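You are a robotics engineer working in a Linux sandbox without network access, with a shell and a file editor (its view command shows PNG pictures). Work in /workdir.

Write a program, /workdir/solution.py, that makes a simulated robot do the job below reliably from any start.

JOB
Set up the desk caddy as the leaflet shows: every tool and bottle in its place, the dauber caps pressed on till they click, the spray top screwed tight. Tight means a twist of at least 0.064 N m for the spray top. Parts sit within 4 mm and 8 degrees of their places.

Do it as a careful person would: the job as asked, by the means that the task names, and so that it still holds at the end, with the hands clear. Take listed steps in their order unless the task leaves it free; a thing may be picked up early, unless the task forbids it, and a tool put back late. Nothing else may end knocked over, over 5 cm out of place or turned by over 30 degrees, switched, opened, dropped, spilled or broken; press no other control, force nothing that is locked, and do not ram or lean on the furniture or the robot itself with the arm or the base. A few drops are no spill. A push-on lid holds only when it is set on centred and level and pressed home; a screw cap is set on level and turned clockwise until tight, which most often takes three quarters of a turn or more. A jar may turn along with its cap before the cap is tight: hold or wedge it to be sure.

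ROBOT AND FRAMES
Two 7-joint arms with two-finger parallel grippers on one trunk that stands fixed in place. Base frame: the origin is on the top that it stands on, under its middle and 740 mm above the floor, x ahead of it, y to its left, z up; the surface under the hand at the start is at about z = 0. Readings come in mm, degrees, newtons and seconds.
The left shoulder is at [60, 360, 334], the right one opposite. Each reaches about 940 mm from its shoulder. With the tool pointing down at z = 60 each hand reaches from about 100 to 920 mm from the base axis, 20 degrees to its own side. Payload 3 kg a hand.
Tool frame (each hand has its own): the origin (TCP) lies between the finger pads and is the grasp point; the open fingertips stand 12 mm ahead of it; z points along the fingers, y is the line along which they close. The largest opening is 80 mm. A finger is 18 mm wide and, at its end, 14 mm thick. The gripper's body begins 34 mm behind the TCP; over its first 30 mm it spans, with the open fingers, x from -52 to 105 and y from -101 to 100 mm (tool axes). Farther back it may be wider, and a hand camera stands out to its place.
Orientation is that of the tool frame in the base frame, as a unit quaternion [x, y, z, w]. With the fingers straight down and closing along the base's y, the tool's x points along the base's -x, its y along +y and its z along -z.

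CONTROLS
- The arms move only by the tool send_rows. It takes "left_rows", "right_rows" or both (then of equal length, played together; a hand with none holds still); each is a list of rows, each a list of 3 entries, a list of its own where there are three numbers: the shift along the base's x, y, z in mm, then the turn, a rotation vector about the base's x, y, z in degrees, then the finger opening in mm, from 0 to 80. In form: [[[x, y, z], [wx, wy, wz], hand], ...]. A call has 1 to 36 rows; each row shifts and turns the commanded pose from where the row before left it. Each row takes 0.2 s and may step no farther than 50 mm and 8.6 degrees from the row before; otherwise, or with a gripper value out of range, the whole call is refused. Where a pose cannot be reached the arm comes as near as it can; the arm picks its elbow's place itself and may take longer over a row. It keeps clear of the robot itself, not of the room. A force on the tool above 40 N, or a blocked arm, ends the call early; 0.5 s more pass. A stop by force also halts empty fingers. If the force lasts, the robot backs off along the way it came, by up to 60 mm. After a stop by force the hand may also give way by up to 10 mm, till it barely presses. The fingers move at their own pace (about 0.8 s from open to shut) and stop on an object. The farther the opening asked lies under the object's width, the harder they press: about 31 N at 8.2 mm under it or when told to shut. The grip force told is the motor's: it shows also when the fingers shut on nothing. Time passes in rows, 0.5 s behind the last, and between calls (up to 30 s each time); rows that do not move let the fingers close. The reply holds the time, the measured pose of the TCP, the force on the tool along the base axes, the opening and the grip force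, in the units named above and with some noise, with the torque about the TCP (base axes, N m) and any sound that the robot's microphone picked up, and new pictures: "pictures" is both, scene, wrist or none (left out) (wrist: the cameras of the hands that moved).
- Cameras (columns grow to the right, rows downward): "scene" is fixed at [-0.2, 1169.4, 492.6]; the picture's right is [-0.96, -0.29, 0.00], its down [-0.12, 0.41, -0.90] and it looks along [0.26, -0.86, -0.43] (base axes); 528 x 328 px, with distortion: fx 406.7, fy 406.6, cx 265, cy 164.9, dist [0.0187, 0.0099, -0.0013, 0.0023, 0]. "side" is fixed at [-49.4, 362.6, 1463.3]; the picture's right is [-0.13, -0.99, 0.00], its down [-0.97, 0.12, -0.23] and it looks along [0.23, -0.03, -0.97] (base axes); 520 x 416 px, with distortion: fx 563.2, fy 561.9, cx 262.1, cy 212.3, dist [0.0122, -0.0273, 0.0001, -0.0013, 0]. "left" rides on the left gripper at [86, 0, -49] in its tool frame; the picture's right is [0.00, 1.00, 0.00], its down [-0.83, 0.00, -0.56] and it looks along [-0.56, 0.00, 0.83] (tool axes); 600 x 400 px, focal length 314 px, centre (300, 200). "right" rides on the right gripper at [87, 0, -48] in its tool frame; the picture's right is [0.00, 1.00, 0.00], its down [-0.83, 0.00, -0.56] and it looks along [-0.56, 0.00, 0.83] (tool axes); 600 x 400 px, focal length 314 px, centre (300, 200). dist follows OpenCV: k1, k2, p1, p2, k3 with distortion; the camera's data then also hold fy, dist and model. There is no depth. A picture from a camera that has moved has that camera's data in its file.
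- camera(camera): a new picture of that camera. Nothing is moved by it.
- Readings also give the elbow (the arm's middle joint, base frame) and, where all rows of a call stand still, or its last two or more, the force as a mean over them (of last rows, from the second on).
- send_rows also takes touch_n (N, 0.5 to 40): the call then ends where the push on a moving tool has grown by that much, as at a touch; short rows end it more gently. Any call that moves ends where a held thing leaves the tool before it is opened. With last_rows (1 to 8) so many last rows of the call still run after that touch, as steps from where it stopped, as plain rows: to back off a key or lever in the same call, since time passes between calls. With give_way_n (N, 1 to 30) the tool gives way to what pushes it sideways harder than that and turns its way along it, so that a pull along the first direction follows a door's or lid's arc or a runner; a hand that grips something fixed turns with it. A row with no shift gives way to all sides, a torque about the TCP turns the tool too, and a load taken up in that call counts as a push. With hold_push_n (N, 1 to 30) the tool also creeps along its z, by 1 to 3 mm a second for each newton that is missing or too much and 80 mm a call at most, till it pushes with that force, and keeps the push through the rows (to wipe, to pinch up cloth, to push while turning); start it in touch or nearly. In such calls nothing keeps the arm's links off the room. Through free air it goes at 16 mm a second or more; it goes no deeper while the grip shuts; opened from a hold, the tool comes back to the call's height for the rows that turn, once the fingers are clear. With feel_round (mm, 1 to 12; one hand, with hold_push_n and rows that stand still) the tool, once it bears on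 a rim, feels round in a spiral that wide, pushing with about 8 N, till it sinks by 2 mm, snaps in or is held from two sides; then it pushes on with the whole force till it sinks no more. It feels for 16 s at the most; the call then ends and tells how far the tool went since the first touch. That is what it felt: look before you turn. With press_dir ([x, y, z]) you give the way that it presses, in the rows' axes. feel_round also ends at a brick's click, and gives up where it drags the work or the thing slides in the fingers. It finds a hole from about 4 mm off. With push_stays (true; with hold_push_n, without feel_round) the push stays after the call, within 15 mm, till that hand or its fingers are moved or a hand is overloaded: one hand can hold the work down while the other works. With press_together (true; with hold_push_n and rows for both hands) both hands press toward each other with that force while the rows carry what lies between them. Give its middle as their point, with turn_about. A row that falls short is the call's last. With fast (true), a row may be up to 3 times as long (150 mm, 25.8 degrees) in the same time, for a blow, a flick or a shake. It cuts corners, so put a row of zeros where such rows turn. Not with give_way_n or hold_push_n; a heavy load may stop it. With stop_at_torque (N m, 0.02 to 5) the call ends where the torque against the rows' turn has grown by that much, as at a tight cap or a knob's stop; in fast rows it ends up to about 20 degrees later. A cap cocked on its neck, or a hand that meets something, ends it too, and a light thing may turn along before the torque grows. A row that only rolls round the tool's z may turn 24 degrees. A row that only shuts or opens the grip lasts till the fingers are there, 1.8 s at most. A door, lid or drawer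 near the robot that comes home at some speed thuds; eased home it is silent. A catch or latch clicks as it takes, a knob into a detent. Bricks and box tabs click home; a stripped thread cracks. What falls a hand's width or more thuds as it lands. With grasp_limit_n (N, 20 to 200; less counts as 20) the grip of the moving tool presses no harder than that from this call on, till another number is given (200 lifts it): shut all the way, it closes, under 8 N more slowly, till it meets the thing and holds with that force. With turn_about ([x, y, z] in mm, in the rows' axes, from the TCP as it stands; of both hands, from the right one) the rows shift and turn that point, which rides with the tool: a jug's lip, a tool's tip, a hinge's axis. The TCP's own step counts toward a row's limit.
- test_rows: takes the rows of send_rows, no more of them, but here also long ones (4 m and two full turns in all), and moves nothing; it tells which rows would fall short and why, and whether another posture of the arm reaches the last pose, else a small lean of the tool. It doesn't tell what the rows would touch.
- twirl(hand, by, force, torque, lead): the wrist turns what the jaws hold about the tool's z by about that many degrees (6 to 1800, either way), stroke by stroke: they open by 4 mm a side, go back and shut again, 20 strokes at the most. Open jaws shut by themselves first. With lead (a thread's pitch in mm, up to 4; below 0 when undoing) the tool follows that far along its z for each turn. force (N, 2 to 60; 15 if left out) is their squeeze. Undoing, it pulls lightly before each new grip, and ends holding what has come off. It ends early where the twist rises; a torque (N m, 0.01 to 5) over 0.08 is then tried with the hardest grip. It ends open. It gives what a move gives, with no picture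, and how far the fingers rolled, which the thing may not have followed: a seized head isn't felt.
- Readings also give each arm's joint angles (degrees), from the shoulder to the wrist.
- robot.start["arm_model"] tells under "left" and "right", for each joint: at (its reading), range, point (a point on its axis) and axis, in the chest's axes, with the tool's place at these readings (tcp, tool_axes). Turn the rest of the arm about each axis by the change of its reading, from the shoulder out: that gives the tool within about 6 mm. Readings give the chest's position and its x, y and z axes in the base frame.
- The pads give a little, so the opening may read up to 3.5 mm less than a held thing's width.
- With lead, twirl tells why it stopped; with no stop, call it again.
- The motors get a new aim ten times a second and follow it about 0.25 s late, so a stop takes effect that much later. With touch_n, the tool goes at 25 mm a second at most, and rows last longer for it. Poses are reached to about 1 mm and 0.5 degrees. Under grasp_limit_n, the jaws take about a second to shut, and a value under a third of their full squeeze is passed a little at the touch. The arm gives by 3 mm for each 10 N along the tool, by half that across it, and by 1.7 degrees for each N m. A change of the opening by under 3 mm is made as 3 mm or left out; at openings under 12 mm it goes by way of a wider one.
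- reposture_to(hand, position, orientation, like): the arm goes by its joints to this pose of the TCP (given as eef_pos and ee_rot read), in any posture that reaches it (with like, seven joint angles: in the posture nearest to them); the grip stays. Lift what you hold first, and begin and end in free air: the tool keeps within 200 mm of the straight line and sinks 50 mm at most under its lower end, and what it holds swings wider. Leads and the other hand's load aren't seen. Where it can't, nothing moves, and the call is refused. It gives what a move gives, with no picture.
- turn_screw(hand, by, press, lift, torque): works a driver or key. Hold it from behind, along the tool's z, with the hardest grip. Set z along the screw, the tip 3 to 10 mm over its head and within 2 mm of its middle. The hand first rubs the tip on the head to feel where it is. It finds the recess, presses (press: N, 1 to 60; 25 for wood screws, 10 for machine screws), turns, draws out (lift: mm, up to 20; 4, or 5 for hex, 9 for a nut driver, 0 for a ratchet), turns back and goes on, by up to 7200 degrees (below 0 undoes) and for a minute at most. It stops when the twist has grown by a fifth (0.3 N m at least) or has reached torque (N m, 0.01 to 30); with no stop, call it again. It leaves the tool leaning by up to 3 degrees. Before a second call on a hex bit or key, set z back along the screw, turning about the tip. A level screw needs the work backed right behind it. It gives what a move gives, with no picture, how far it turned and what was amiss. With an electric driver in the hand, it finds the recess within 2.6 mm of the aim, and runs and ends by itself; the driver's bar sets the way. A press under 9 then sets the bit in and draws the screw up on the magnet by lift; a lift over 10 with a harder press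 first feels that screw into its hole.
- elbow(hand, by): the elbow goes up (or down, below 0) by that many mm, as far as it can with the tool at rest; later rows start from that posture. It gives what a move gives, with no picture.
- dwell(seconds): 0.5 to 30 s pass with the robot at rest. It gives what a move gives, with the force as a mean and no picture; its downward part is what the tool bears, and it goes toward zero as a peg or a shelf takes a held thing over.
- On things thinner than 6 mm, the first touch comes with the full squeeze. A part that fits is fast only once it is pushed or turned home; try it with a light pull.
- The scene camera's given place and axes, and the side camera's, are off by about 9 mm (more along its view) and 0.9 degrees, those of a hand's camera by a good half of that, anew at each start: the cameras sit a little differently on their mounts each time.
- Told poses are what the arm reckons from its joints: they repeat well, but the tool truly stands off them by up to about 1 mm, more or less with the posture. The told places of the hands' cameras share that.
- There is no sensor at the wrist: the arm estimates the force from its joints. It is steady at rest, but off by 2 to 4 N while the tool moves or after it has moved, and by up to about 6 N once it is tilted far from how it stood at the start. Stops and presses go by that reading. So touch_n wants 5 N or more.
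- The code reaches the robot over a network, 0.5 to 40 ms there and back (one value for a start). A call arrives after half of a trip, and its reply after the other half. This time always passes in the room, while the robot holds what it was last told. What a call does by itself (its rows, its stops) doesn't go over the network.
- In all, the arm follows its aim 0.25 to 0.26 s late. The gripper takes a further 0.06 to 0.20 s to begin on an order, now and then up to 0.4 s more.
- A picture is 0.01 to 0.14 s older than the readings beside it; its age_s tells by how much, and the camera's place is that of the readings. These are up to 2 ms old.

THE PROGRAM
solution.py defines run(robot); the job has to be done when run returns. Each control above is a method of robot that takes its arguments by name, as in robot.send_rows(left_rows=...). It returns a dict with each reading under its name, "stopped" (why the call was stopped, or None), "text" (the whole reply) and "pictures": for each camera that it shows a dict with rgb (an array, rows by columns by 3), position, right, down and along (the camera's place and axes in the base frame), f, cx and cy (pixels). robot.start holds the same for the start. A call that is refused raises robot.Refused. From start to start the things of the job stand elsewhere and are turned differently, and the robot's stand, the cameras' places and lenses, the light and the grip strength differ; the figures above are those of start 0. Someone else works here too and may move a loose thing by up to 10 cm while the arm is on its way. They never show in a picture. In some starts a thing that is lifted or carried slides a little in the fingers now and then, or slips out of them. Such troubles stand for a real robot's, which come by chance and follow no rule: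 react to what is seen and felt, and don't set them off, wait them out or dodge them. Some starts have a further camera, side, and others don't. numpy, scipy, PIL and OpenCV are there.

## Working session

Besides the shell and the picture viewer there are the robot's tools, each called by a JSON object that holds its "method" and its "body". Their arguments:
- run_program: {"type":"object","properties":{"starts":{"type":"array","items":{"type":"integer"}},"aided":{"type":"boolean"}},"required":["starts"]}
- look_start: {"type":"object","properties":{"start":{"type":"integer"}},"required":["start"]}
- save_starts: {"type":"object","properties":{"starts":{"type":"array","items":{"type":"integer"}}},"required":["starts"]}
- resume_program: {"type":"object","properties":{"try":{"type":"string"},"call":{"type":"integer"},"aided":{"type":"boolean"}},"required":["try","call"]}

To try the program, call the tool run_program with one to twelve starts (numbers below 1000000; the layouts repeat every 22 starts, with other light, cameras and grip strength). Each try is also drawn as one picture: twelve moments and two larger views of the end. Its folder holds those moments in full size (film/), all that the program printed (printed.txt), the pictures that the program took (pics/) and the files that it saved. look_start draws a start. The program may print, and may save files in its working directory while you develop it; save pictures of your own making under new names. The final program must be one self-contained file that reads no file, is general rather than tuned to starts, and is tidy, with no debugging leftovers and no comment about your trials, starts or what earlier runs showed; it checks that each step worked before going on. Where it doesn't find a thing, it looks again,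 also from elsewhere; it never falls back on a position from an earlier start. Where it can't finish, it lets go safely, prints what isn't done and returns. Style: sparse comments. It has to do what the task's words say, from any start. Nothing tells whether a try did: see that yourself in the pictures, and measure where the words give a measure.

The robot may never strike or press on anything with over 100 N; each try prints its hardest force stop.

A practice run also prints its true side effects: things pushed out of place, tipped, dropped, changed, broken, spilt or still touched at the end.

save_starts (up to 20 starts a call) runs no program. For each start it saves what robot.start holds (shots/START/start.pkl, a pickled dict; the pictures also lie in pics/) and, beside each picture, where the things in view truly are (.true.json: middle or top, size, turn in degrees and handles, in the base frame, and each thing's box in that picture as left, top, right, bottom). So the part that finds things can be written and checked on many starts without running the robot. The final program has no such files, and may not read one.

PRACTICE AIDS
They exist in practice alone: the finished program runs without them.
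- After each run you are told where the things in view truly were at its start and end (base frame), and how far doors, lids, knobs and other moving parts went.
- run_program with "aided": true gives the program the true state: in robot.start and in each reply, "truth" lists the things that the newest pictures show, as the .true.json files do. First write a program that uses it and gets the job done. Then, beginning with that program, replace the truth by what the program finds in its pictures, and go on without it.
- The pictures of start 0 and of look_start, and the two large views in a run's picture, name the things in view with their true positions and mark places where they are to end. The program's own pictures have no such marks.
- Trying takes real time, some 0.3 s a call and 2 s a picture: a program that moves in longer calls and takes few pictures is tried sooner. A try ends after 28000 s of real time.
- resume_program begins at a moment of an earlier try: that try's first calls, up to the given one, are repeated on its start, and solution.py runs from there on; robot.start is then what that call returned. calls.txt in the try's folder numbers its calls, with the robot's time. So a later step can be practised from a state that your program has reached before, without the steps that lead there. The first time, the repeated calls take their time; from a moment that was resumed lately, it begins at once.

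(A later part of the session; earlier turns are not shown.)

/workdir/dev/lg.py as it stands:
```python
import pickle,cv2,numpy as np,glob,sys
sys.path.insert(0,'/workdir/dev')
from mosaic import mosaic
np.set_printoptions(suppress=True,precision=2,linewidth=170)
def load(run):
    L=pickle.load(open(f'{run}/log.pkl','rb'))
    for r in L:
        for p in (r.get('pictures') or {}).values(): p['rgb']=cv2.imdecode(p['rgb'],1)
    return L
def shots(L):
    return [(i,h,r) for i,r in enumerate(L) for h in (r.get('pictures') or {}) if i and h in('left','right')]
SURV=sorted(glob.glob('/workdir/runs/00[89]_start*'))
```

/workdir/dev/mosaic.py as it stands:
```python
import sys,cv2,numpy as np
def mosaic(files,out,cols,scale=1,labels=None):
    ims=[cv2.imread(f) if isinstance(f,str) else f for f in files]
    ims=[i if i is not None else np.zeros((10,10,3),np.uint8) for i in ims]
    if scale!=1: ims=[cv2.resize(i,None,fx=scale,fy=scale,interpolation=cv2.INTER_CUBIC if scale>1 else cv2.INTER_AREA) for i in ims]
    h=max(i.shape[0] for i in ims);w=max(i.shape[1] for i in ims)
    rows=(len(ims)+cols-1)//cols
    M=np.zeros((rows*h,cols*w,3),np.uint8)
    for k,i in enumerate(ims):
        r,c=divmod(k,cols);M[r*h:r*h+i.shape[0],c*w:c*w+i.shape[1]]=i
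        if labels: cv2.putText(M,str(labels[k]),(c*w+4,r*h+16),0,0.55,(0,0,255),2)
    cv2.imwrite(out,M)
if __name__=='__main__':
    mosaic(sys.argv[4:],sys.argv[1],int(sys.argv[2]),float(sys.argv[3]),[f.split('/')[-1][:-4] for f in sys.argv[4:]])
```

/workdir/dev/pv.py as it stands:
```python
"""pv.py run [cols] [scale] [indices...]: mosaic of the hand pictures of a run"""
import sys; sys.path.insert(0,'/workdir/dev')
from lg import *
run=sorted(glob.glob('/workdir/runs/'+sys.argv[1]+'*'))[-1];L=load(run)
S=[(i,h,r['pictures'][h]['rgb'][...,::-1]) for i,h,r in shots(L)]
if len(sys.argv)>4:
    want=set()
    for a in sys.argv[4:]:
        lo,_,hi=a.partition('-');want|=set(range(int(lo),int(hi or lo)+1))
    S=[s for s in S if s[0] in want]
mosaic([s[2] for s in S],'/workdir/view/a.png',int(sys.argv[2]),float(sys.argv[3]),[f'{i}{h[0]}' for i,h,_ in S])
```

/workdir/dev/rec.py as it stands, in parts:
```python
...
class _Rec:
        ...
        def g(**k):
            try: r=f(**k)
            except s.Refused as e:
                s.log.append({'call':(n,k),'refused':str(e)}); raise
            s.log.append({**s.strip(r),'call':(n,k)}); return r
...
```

```bash
cd /workdir; cat dev/hl.py; cat dev/ortho.py; python -c "
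import sys; sys.path.insert(0,'dev')
from lg import *
L=load(SURV[0])
for t in L[0]['truth']: print(t)
print([k for k in L[0]])
print({k:v for k,v in L[0]['pictures']['scene'].items() if k!='rgb'})
print({k:v for k,v in L[0]['pictures']['left'].items() if k!='rgb'})
for run in SURV:
    L=load(run); print(run,len(shots(L)),list(L[0]['pictures']))
"
```

```text
class X:
    """quick helpers for experiments"""
    def __init__(s,robot):
        s.rb=robot;s.r=robot.start;s.w={h:min(80,robot.start[h+'_width']) for h in HANDS}
        s.ch={h:Chain(MODEL[h],np.array([0,0,334.])) for h in HANDS}
    def cur(s,h): return Pose(s.r[h+'_eef_pos'],Rotation.from_quat(s.r[h+'_ee_rot']).as_matrix())
    def call(s,n,**k):
        r=getattr(s.rb,n)(**k)
        if 'clock' in r: s.r=r
        return r
    def say(s,h,tag=''):
        r=s.r;ex={k:v for k,v in r.items() if k not in BASEKEYS and 'allow a turn' not in k and 'mean force' not in k and 'stop' not in k[:5]}
        print(tag,'t%.0f'%r['clock'],np.array(r[h+'_eef_pos']),'F',np.array(r[h+'_contact_force']),'T',np.array(r[h+'_wrist_torque']),'w',r[h+'_width'],r[h+'_finger_force'],(r['stopped'] or '')[:95],ex or '')
    def go(s,h,T,w=None,rest=0,mm=30,deg=8,**k):
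        if w is not None: s.w[h]=w
        a=s.cur(h);n=steps_between(a,T,mm,deg)
        return s.call('send_rows',**{h+'_rows':[[((T.p-a.p)/n).tolist(),(rotvec(T.R@a.R.T)/n).tolist(),s.w[h]]]*n+[[[0,0,0],[0,0,0],s.w[h]]]*rest},**k)
    def grip(s,h,w,n=1,**k):
        s.w[h]=w;return s.call('send_rows',**{h+'_rows':[[[0,0,0],[0,0,0],w]]*n},**k)
    def hop(s,h,T,sw=None):
        q,ok=s.ch[h].postures(T.p[None],T.R[None]);q=q[0];ok=ok[0]&(s.ch[h].slack(q)>4)
        if not ok.any(): print('no ik',h,T.p)
        q=q[ok.argmax() if sw is None else sw]
        return s.call('reposture_to',hand=h,position=T.p.tolist(),orientation=Rotation.from_matrix(T.R).as_quat().tolist(),like=q.tolist())
    def shot(s,h): return s.grip(h,s.w[h],2,pictures='wrist')
def camview(at,yaw,lean,dist):
    R=tool_axes(yaw,lean);return Pose(np.array(at)-dist*R@[-.563,0,.8265]-R@[86,0,-49],R)
MODEL={"left": {"at": [-14.37, -20.58, 1.84, 152.27, 0.97, 48.3, -13.46], "range": [[-164.0, 164.0], [-99.0, 99.0], [-164.0, 164.0], [6.0, 174.0], [-164.0, 164.0], [-33.0, 179.0], [-209.0, 119.0]], "point": [[60.0, 360.0, 0.0], [60.0, 360.0, 0.0], [-47.6, 332.4, 295.9], [27.8, 349.0, 324.9], [360.7, 426.0, 131.0], [360.7, 426.0, 131.0], [446.4, 446.1, 24.0]], "axis": [[0.0, 0.0, -1.0], [-0.2483, 0.9687, 0.0], [0.3405, 0.0873, -0.9362], [-0.219, 0.9757, 0.0113], [-0.7269, -0.1708, 0.6651], [-0.23, 0.9732, -0.0013], [-0.0005, 0.0013, 1.0]], "slides": [False, False, False, False, False, False, False], "tcp": [446.4, 445.9, -76.0], "tool_axes": [[-1.0, 0.0029, -0.0005], [0.0029, 1.0, -0.0013], [0.0005, -0.0013, -1.0]]}, "right": {"at": [22.99, 14.99, 4.14, 109.59, -1.21, 55.47, 27.74], "range": [[-164.0, 164.0], [-99.0, 99.0], [-164.0, 164.0], [6.0, 174.0], [-164.0, 164.0], [-33.0, 179.0], [-209.0, 119.0]], "point":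 [[60.0, -360.0, 0.0], [60.0, -360.0, 0.0], [135.2, -328.1, 305.3], [206.1, -291.5, 284.0], [528.3, -124.3, 134.2], [528.3, -124.3, 134.2], [606.2, -83.3, 27.2]], "axis": [[0.0, 0.0, 1.0], [-0.3906, 0.9206, 0.0], [0.2381, 0.101, 0.966], [-0.4538, 0.8909, 0.0187], [0.7291, 0.3833, -0.5669], [-0.4645, 0.8856, 0.0013], [-0.0007, 0.0011, -1.0]], "slides": [False, False, False, False, False, False, False], "tcp": [606.1, -83.1, -72.8], "tool_axes": [[-1.0, 0.0011, 0.0007], [0.0011, 1.0, 0.0011], [-0.0007, 0.0011, -1.0]]}}
BASEKEYS={'left_wrist_torque', 'right_width', 'right_finger_force', 'left_finger_force', 'left_joint angles', 'clock', 'pictures', 'right_elbow', 'right_wrist_torque', 'left_eef_pos', 'chest position', 'right_contact_force', 'truth', 'right_eef_pos', 'left_elbow', 'stopped', 'right_joint angles', 'text', 'left_ee_rot', 'left_contact_force', 'arm_model', 'left_width', 'taken', 'chest axes', 'right_ee_rot'}
def tru(x,name): return [t for t in x.r['truth'] if t['name']==name][0]
def ts(x,name):
    t=tru(x,name);print('   truth',name,t['centre'],t['yaw'],t['tilt'],t['foot_top_z'])

class PP(X):
    def pick(x,h,T,w=60,lim=200,hop=True,up=200):
        if hop: x.go(h,x.cur(h).at_height(330));x.hop(h,T.at_height(330))
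        x.go(h,T.raised(60),w=w);x.go(h,T,mm=15,rest=1,pictures='wrist',touch_n=10)
        x.grip(h,0,grasp_limit_n=lim);x.say(h,'grip');x.go(h,T.raised(30),mm=10);x.go(h,T.at_height(up),pictures='wrist');x.say(h,'up')
    def put(x,h,T,depth,w=50,up=200,over=3):
        x.go(h,T.at_height(up));x.go(h,T.raised(depth+8),rest=2,pictures='wrist');x.go(h,T.raised(-over),mm=5,touch_n=10);x.say(h,'put')
        x.grip(h,w);x.go(h,T.at_height(up),pictures='wrist')
import sys; sys.path.insert(0,'/workdir/dev')
from lg import *; from geo import *
def ortho(L,z=15,res=1.2,x=(0,760),y=None):
    cy=[t for t in L[0]['truth'] if t['name']=='desk caddy'][0]['centre'][1]
    y=y or (cy-620,cy+520)
    X,Y=np.meshgrid(np.arange(x[1],x[0],-1/res),np.arange(y[1],y[0],-1/res),indexing='ij')
    P=np.dstack([X,Y,0*X+z]);best=np.full(X.shape,-1.);out=np.zeros(X.shape+(3,),np.uint8)
    for i,h,r in shots(L):
        p=LPic(r['pictures'][h])
        if p.C[2]<380: continue
        uv=p.proj(P).astype(np.float32);d=p.C-P;w=d[...,2]/np.linalg.norm(d,axis=2)
        ok=(uv[...,0]>0)&(uv[...,0]<600)&(uv[...,1]>0)&((uv[...,1]<300)|((abs(uv[...,0]-300)<100)&(uv[...,1]<399)))&(w>best)
        out[ok]=cv2.remap(p.bgr,uv[...,0]-.5,uv[...,1]-.5,cv2.INTER_CUBIC)[ok];best[ok]=w[ok]
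    for v in range(int(y[0]//100+1)*100,int(y[1]),100): c=int((y[1]-v)*res);cv2.line(out,(c,0),(c,12),(0,255,255));cv2.putText(out,str(v),(c+2,24),0,.45,(0,255,255))
    for v in range(100,int(x[1]),100): c=int((x[1]-v)*res);cv2.line(out,(0,c),(12,c),(0,255,255));cv2.putText(out,str(v),(14,c+4),0,.45,(0,255,255))
    return out
if __name__=='__main__':
    L=load(sys.argv[1]);cv2.imwrite('view/a.png',ortho(L))
    for t in L[0]['truth']: print(t['name'],t['centre'],t['yaw'])
{'name': 'desk caddy', 'centre': [308.0, 130.0, 15.0], 'size': [292.0, 156.0, 30.0], 'yaw': -90.0, 'tilt': 0, 'foot_top_z': [0.0, 30.0]}
{'name': 'spotted cup', 'centre': [477.0, 229.0, 39.0], 'size': [83.0, 57.0, 78.0], 'yaw': -61.0, 'tilt': 0, 'foot_top_z': [0.0, 78.0]}
{'name': 'dome brush', 'centre': [98.0, -17.0, 28.0], 'size': [52.0, 52.0, 57.0], 'yaw': -123.0, 'tilt': 0, 'foot_top_z': [0.0, 57.0]}
{'name': 'caddy divider', 'centre': [458.0, 20.0, 44.0], 'size': [144.0, 3.0, 80.0], 'yaw': -82.0, 'tilt': 0, 'foot_top_z': [4.0, 84.0]}
{'name': 'pocket ruler', 'centre': [293.0, 466.0, 16.0], 'size': [22.0, 3.0, 150.0], 'yaw': 155.0, 'tilt': 90, 'foot_top_z': [14.0, 17.0]}
{'name': 'paper creaser', 'centre': [376.0, 438.0, 17.0], 'size': [18.0, 5.0, 130.0], 'yaw': 155.0, 'tilt': 90, 'foot_top_z': [14.0, 19.0]}
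{'name': 'black dauber', 'centre': [217.0, -103.0, 39.0], 'size': [34.0, 34.0, 78.0], 'yaw': -46.0, 'tilt': 0, 'foot_top_z': [0.0, 78.0]}
{'name': 'teal dauber', 'centre': [452.0, -178.0, 39.0], 'size': [34.0, 34.0, 78.0], 'yaw': -15.0, 'tilt': 0, 'foot_top_z': [0.0, 78.0]}
{'name': 'pink dauber', 'centre': [158.0, -239.0, 39.0], 'size': [34.0, 34.0, 78.0], 'yaw': 130.0, 'tilt': 0, 'foot_top_z': [0.0, 78.0]}
{'name': 'spritz bottle', 'centre': [52.0, -155.0, 40.0], 'size': [34.0, 34.0, 79.0], 'yaw': 114.0, 'tilt': 0, 'foot_top_z': [0.0, 79.0]}
{'name': 'mini mister', 'centre': [449.0, -84.0, 41.0], 'size': [22.0, 22.0, 82.0], 'yaw': 50.0, 'tilt': 0, 'foot_top_z': [0.0, 82.0]}
{'name': 'stamp scrubber', 'centre': [595.0, -186.0, 31.0], 'size': [33.0, 33.0, 62.0], 'yaw': 40.0, 'tilt': 0, 'foot_top_z': [0.0, 62.0]}
{'name': 'mop brush', 'centre': [249.0, 479.0, 20.0], 'size': [23.0, 23.0, 164.0], 'yaw': 155.0, 'tilt': 90, 'foot_top_z': [7.0, 34.0]}
{'name': 'glue pen', 'centre': [339.0, 460.0, 20.0], 'size': [11.0, 11.0, 122.0], 'yaw': 155.0, 'tilt': 90, 'foot_top_z': [13.0, 26.0]}
{'name': 'detail brush', 'centre': [414.0, 412.0, 19.0], 'size': [10.0, 10.0, 145.0], 'yaw': 155.0, 'tilt': 90, 'foot_top_z': [13.0, 25.0]}
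{'name': 'dauber cap', 'centre': [393.0, -126.0, 10.0], 'size': [32.0, 32.0, 19.0], 'yaw': -35.0, 'tilt': 0, 'foot_top_z': [0.0, 19.0]}
['stopped', 'text', 'clock', 'left_eef_pos', 'left_ee_rot', 'left_contact_force', 'left_wrist_torque', 'left_width', 'left_finger_force', 'left_joint angles', 'left_elbow', 'right_eef_pos', 'right_ee_rot', 'right_contact_force', 'right_wrist_torque', 'right_width', 'right_finger_force', 'right_joint angles', 'right_elbow', 'chest position', 'chest axes', 'truth', 'pictures', 'arm_model']
{'position': array([ 370.2, -763. ,  535. ]), 'right': array([1.  , 0.05, 0.  ]), 'down': array([ 0.02, -0.45, -0.89]), 'along': array([-0.04,  0.89, -0.45]), 'f': 434.4, 'cx': 265.0, 'cy': 164.9, 'fy': 434.3, 'dist': array([ 0.02,  0.01, -0.  ,  0.  ,  0.  ]), 'model': 'radial', 'age_s': 0.11}
{'position': array([318.6, 545.8, 348.4]), 'right': array([-0.,  1., -0.]), 'down': array([0.83, 0.  , 0.56]), 'along': array([ 0.56,  0.  , -0.83]), 'f': 314.5, 'cx': 300.0, 'cy': 200.0, 'age_s': 0.041}
/workdir/runs/008_start46 25 ['scene', 'right', 'left', 'side']
/workdir/runs/009_start44 21 ['scene', 'right', 'left', 'side']
/workdir/runs/009_start45 21 ['scene', 'right', 'left', 'side']
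/workdir/runs/009_start48 24 ['scene', 'right', 'left', 'side']
/workdir/runs/009_start50 24 ['scene', 'right', 'left', 'side']
/workdir/runs/009_start52 25 ['scene', 'right', 'left', 'side']
/workdir/runs/009_start54 20 ['scene', 'right', 'left', 'side']
/workdir/runs/009_start56 25 ['scene', 'right', 'left', 'side']
/workdir/runs/009_start57 25 ['scene', 'right', 'left', 'side']
/workdir/runs/009_start60 24 ['scene', 'right', 'left', 'side']
/workdir/runs/009_start63 19 ['scene', 'right', 'left', 'side']
/workdir/runs/009_start65 24 ['scene', 'right', 'left', 'side']
```

```bash
cd /workdir; python dev/ortho.py runs/009_start56 >/dev/null; cp view/a.png view/b.png; python dev/pv.py 009_start56 3 0.8 0-200 ; python - <<'E'
import cv2
a=cv2.imread('/workdir/view/a.png');print(a.shape)
cv2.imwrite('/workdir/view/a.png',a[320*1:320*5])
E
```

```text
(2880, 1440, 3)
```

View /workdir/view/b.png

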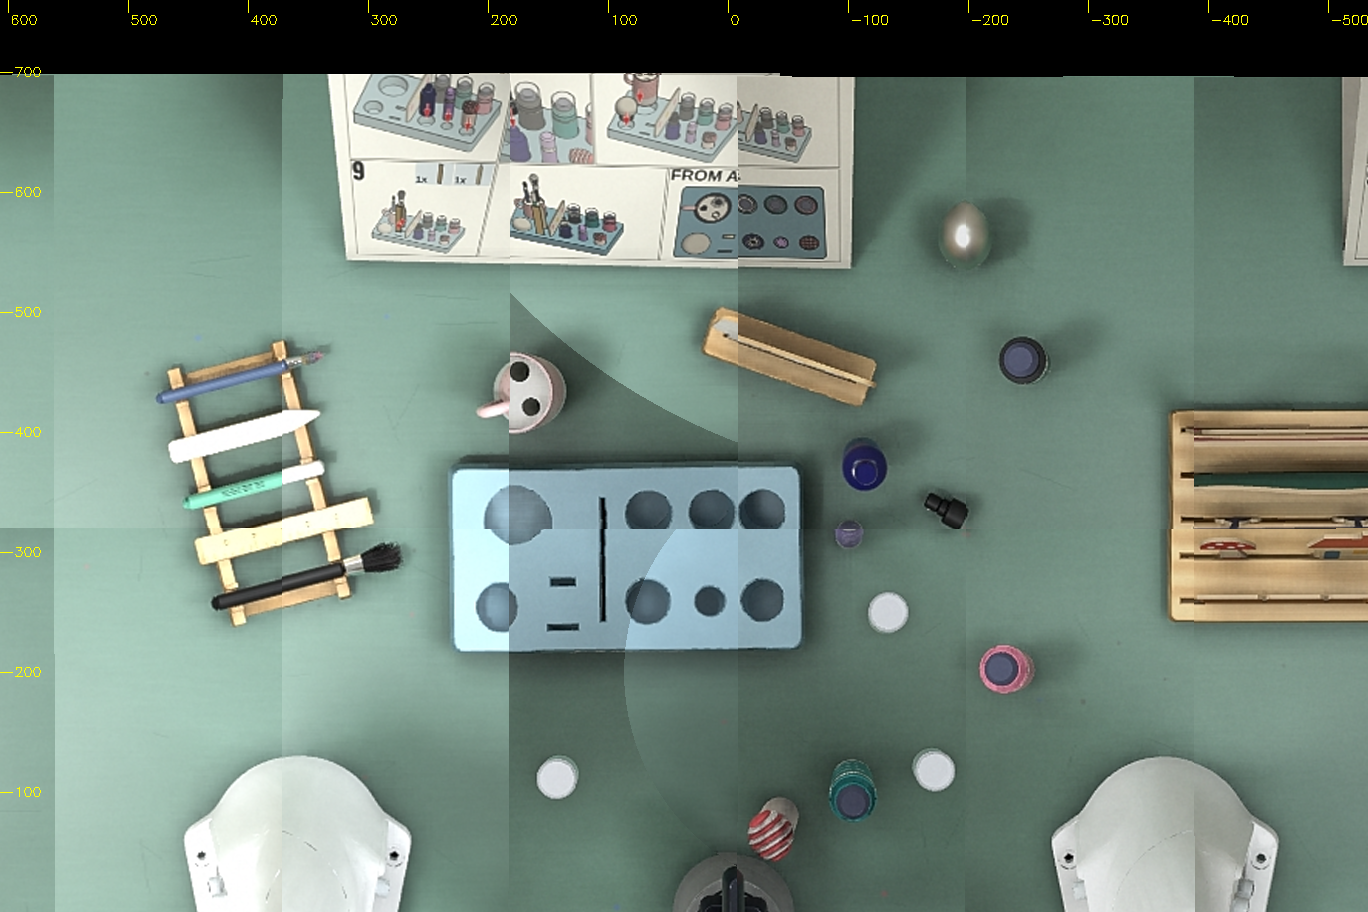

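View /workdir/view/a.png

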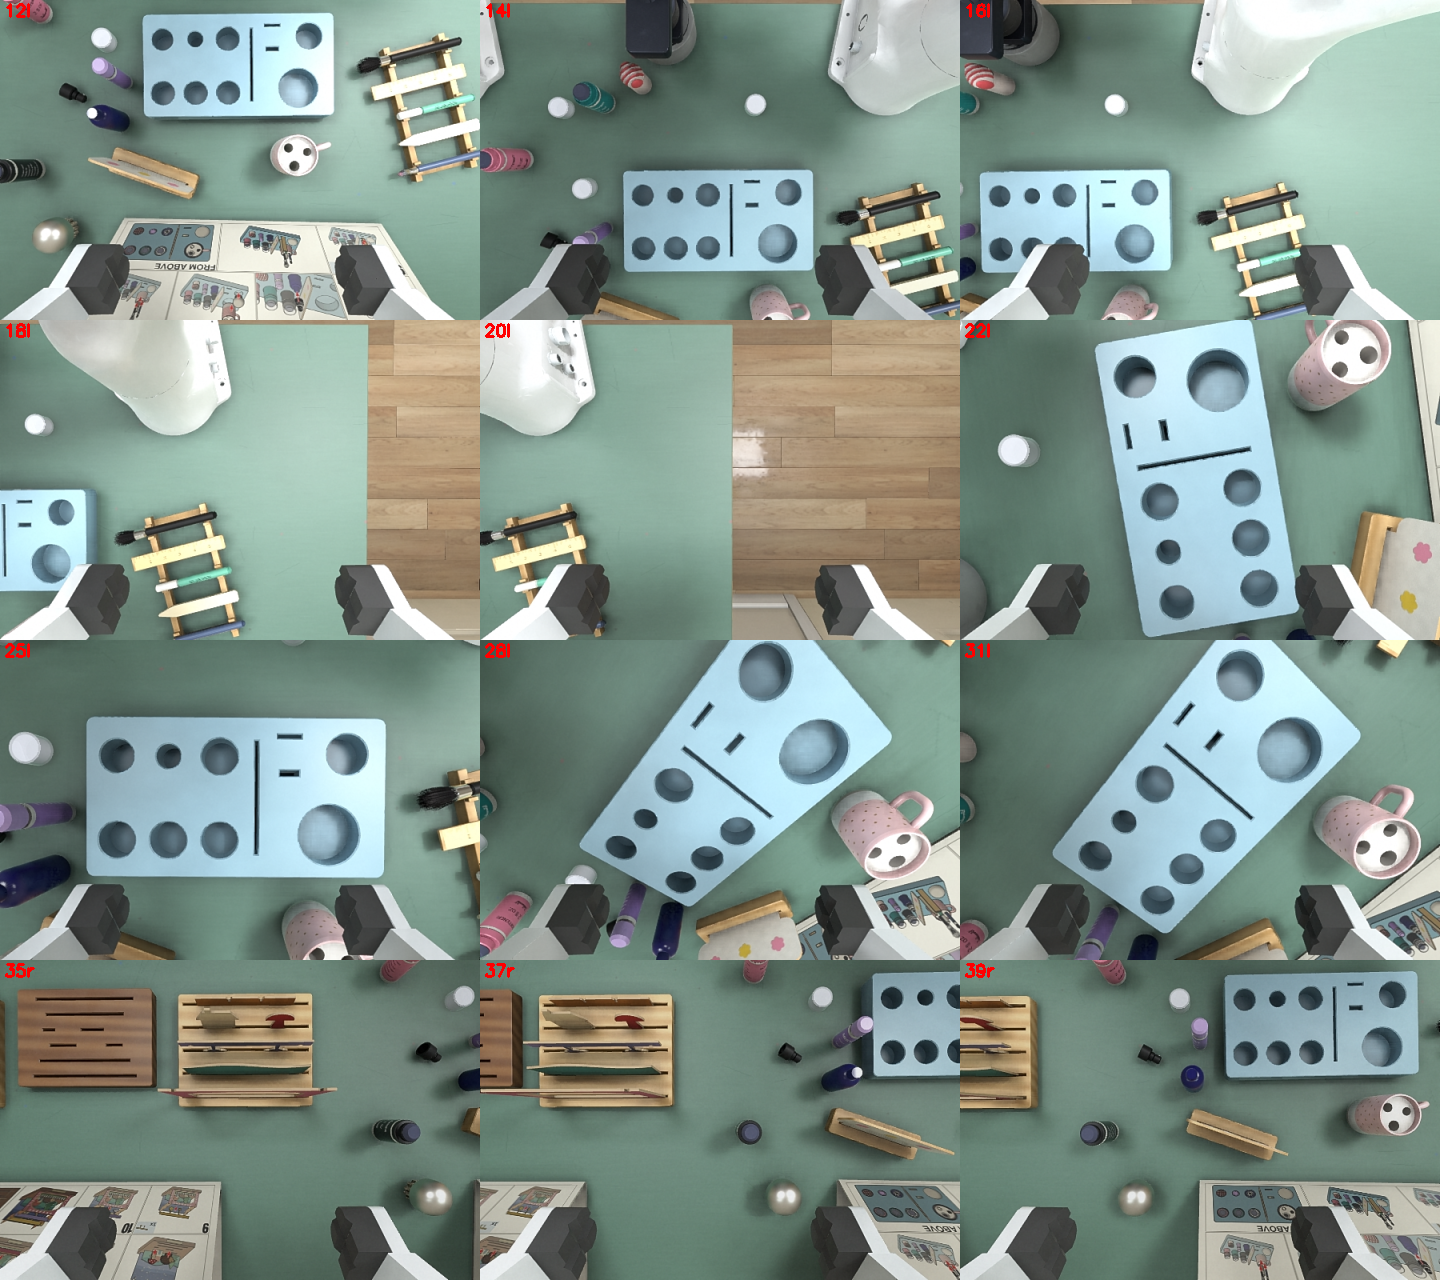

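```bash
cd /workdir; ls runs/005_start0/pics | grep png | tr '\n' ' '; python dev/mosaic.py view/a.png 5 0.5 $(ls runs/005_start0/pics/*left.png runs/005_start0/pics/*right.png | sort)
python - <<'E'
import pickle,numpy as np
np.set_printoptions(suppress=True,precision=2,linewidth=170)
for s in range(0,40,2):
    S=pickle.load(open(f'shots/{s}/start.pkl','rb'));o=[]
    for c in ('left','right','scene'):
        p=S['pictures'][c]['rgb'][::4,::4].reshape(-1,3).astype(float)+4
        a,b=np.log(p[:,0]/p[:,1]),np.log(p[:,2]/p[:,1]);g=(a+b<-.2)&(abs(a-b)<.45)&(p[:,1]>50)
        o.append((np.median(p[g],0).astype(int).tolist(),round(g.mean(),2)))
    print(s,o)
E
```

```text
000_left.png 000_right.png 000_scene.png 000_side.png 003_left.png 005_left.png 006_left.png 007_left.png 008_left.png 009_left.png 011_left.png 012_left.png 013_left.png 014_left.png 017_left.png 018_left.png 019_left.png 021_left.png 022_left.png 023_left.png 025_left.png 026_left.png 029_right.png 030_right.png 031_right.png 0 [([118, 144, 125], np.float64(0.46)), ([91, 116, 108], np.float64(0.39)), ([128, 158, 144], np.float64(0.26))]
2 [([112, 137, 120], np.float64(0.43)), ([97, 120, 102], np.float64(0.08)), ([123, 150, 132], np.float64(0.22))]
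4 [([110, 135, 117], np.float64(0.57)), ([89, 111, 98], np.float64(0.28)), ([81, 98, 85], np.float64(0.25))]
6 [([125, 148, 128], np.float64(0.37)), ([98, 115, 98], np.float64(0.14)), ([96, 118, 106], np.float64(0.25))]
8 [([96, 116, 101], np.float64(0.27)), ([123, 147, 124], np.float64(0.38)), ([102, 122, 103], np.float64(0.18))]
10 [([115, 129, 110], np.float64(0.37)), ([84, 103, 92], np.float64(0.22)), ([120, 145, 131], np.float64(0.21))]
12 [([120, 144, 127], np.float64(0.5)), ([109, 126, 109], np.float64(0.26)), ([115, 138, 125], np.float64(0.22))]
14 [([125, 151, 133], np.float64(0.4)), ([70, 84, 73], np.float64(0.28)), ([112, 139, 124], np.float64(0.3))]
16 [([107, 136, 126], np.float64(0.4)), ([87, 112, 105], np.float64(0.2)), ([107, 137, 119], np.float64(0.27))]
18 [([108, 135, 118], np.float64(0.52)), ([97, 113, 98], np.float64(0.36)), ([83, 105, 95], np.float64(0.26))]
20 [([132, 158, 141], np.float64(0.44)), ([97, 123, 117], np.float64(0.37)), ([109, 128, 116], np.float64(0.18))]
22 [([105, 121, 102], np.float64(0.41)), ([87, 101, 85], np.float64(0.38)), ([98, 118, 102], np.float64(0.27))]
24 [([113, 140, 128], np.float64(0.53)), ([110, 135, 124], np.float64(0.11)), ([96, 115, 106], np.float64(0.16))]
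26 [([135, 161, 144], np.float64(0.41)), ([118, 150, 136], np.float64(0.42)), ([125, 157, 145], np.float64(0.23))]
28 [([114, 139, 124], np.float64(0.4)), ([97, 118, 109], np.float64(0.29)), ([91, 119, 110], np.float64(0.29))]
30 [([112, 135, 119], np.float64(0.26)), ([118, 139, 117], np.float64(0.39)), ([114, 139, 117], np.float64(0.24))]
32 [([115, 146, 134], np.float64(0.41)), ([83, 100, 88], np.float64(0.19)), ([113, 126, 106], np.float64(0.25))]
34 [([119, 144, 125], np.float64(0.48)), ([106, 132, 118], np.float64(0.33)), ([108, 132, 119], np.float64(0.18))]
36 [([118, 143, 123], np.float64(0.55)), ([98, 118, 105], np.float64(0.35)), ([106, 130, 114], np.float64(0.25))]
38 [([111, 138, 123], np.float64(0.37)), ([98, 120, 106], np.float64(0.16)), ([96, 113, 103], np.float64(0.23))]
```

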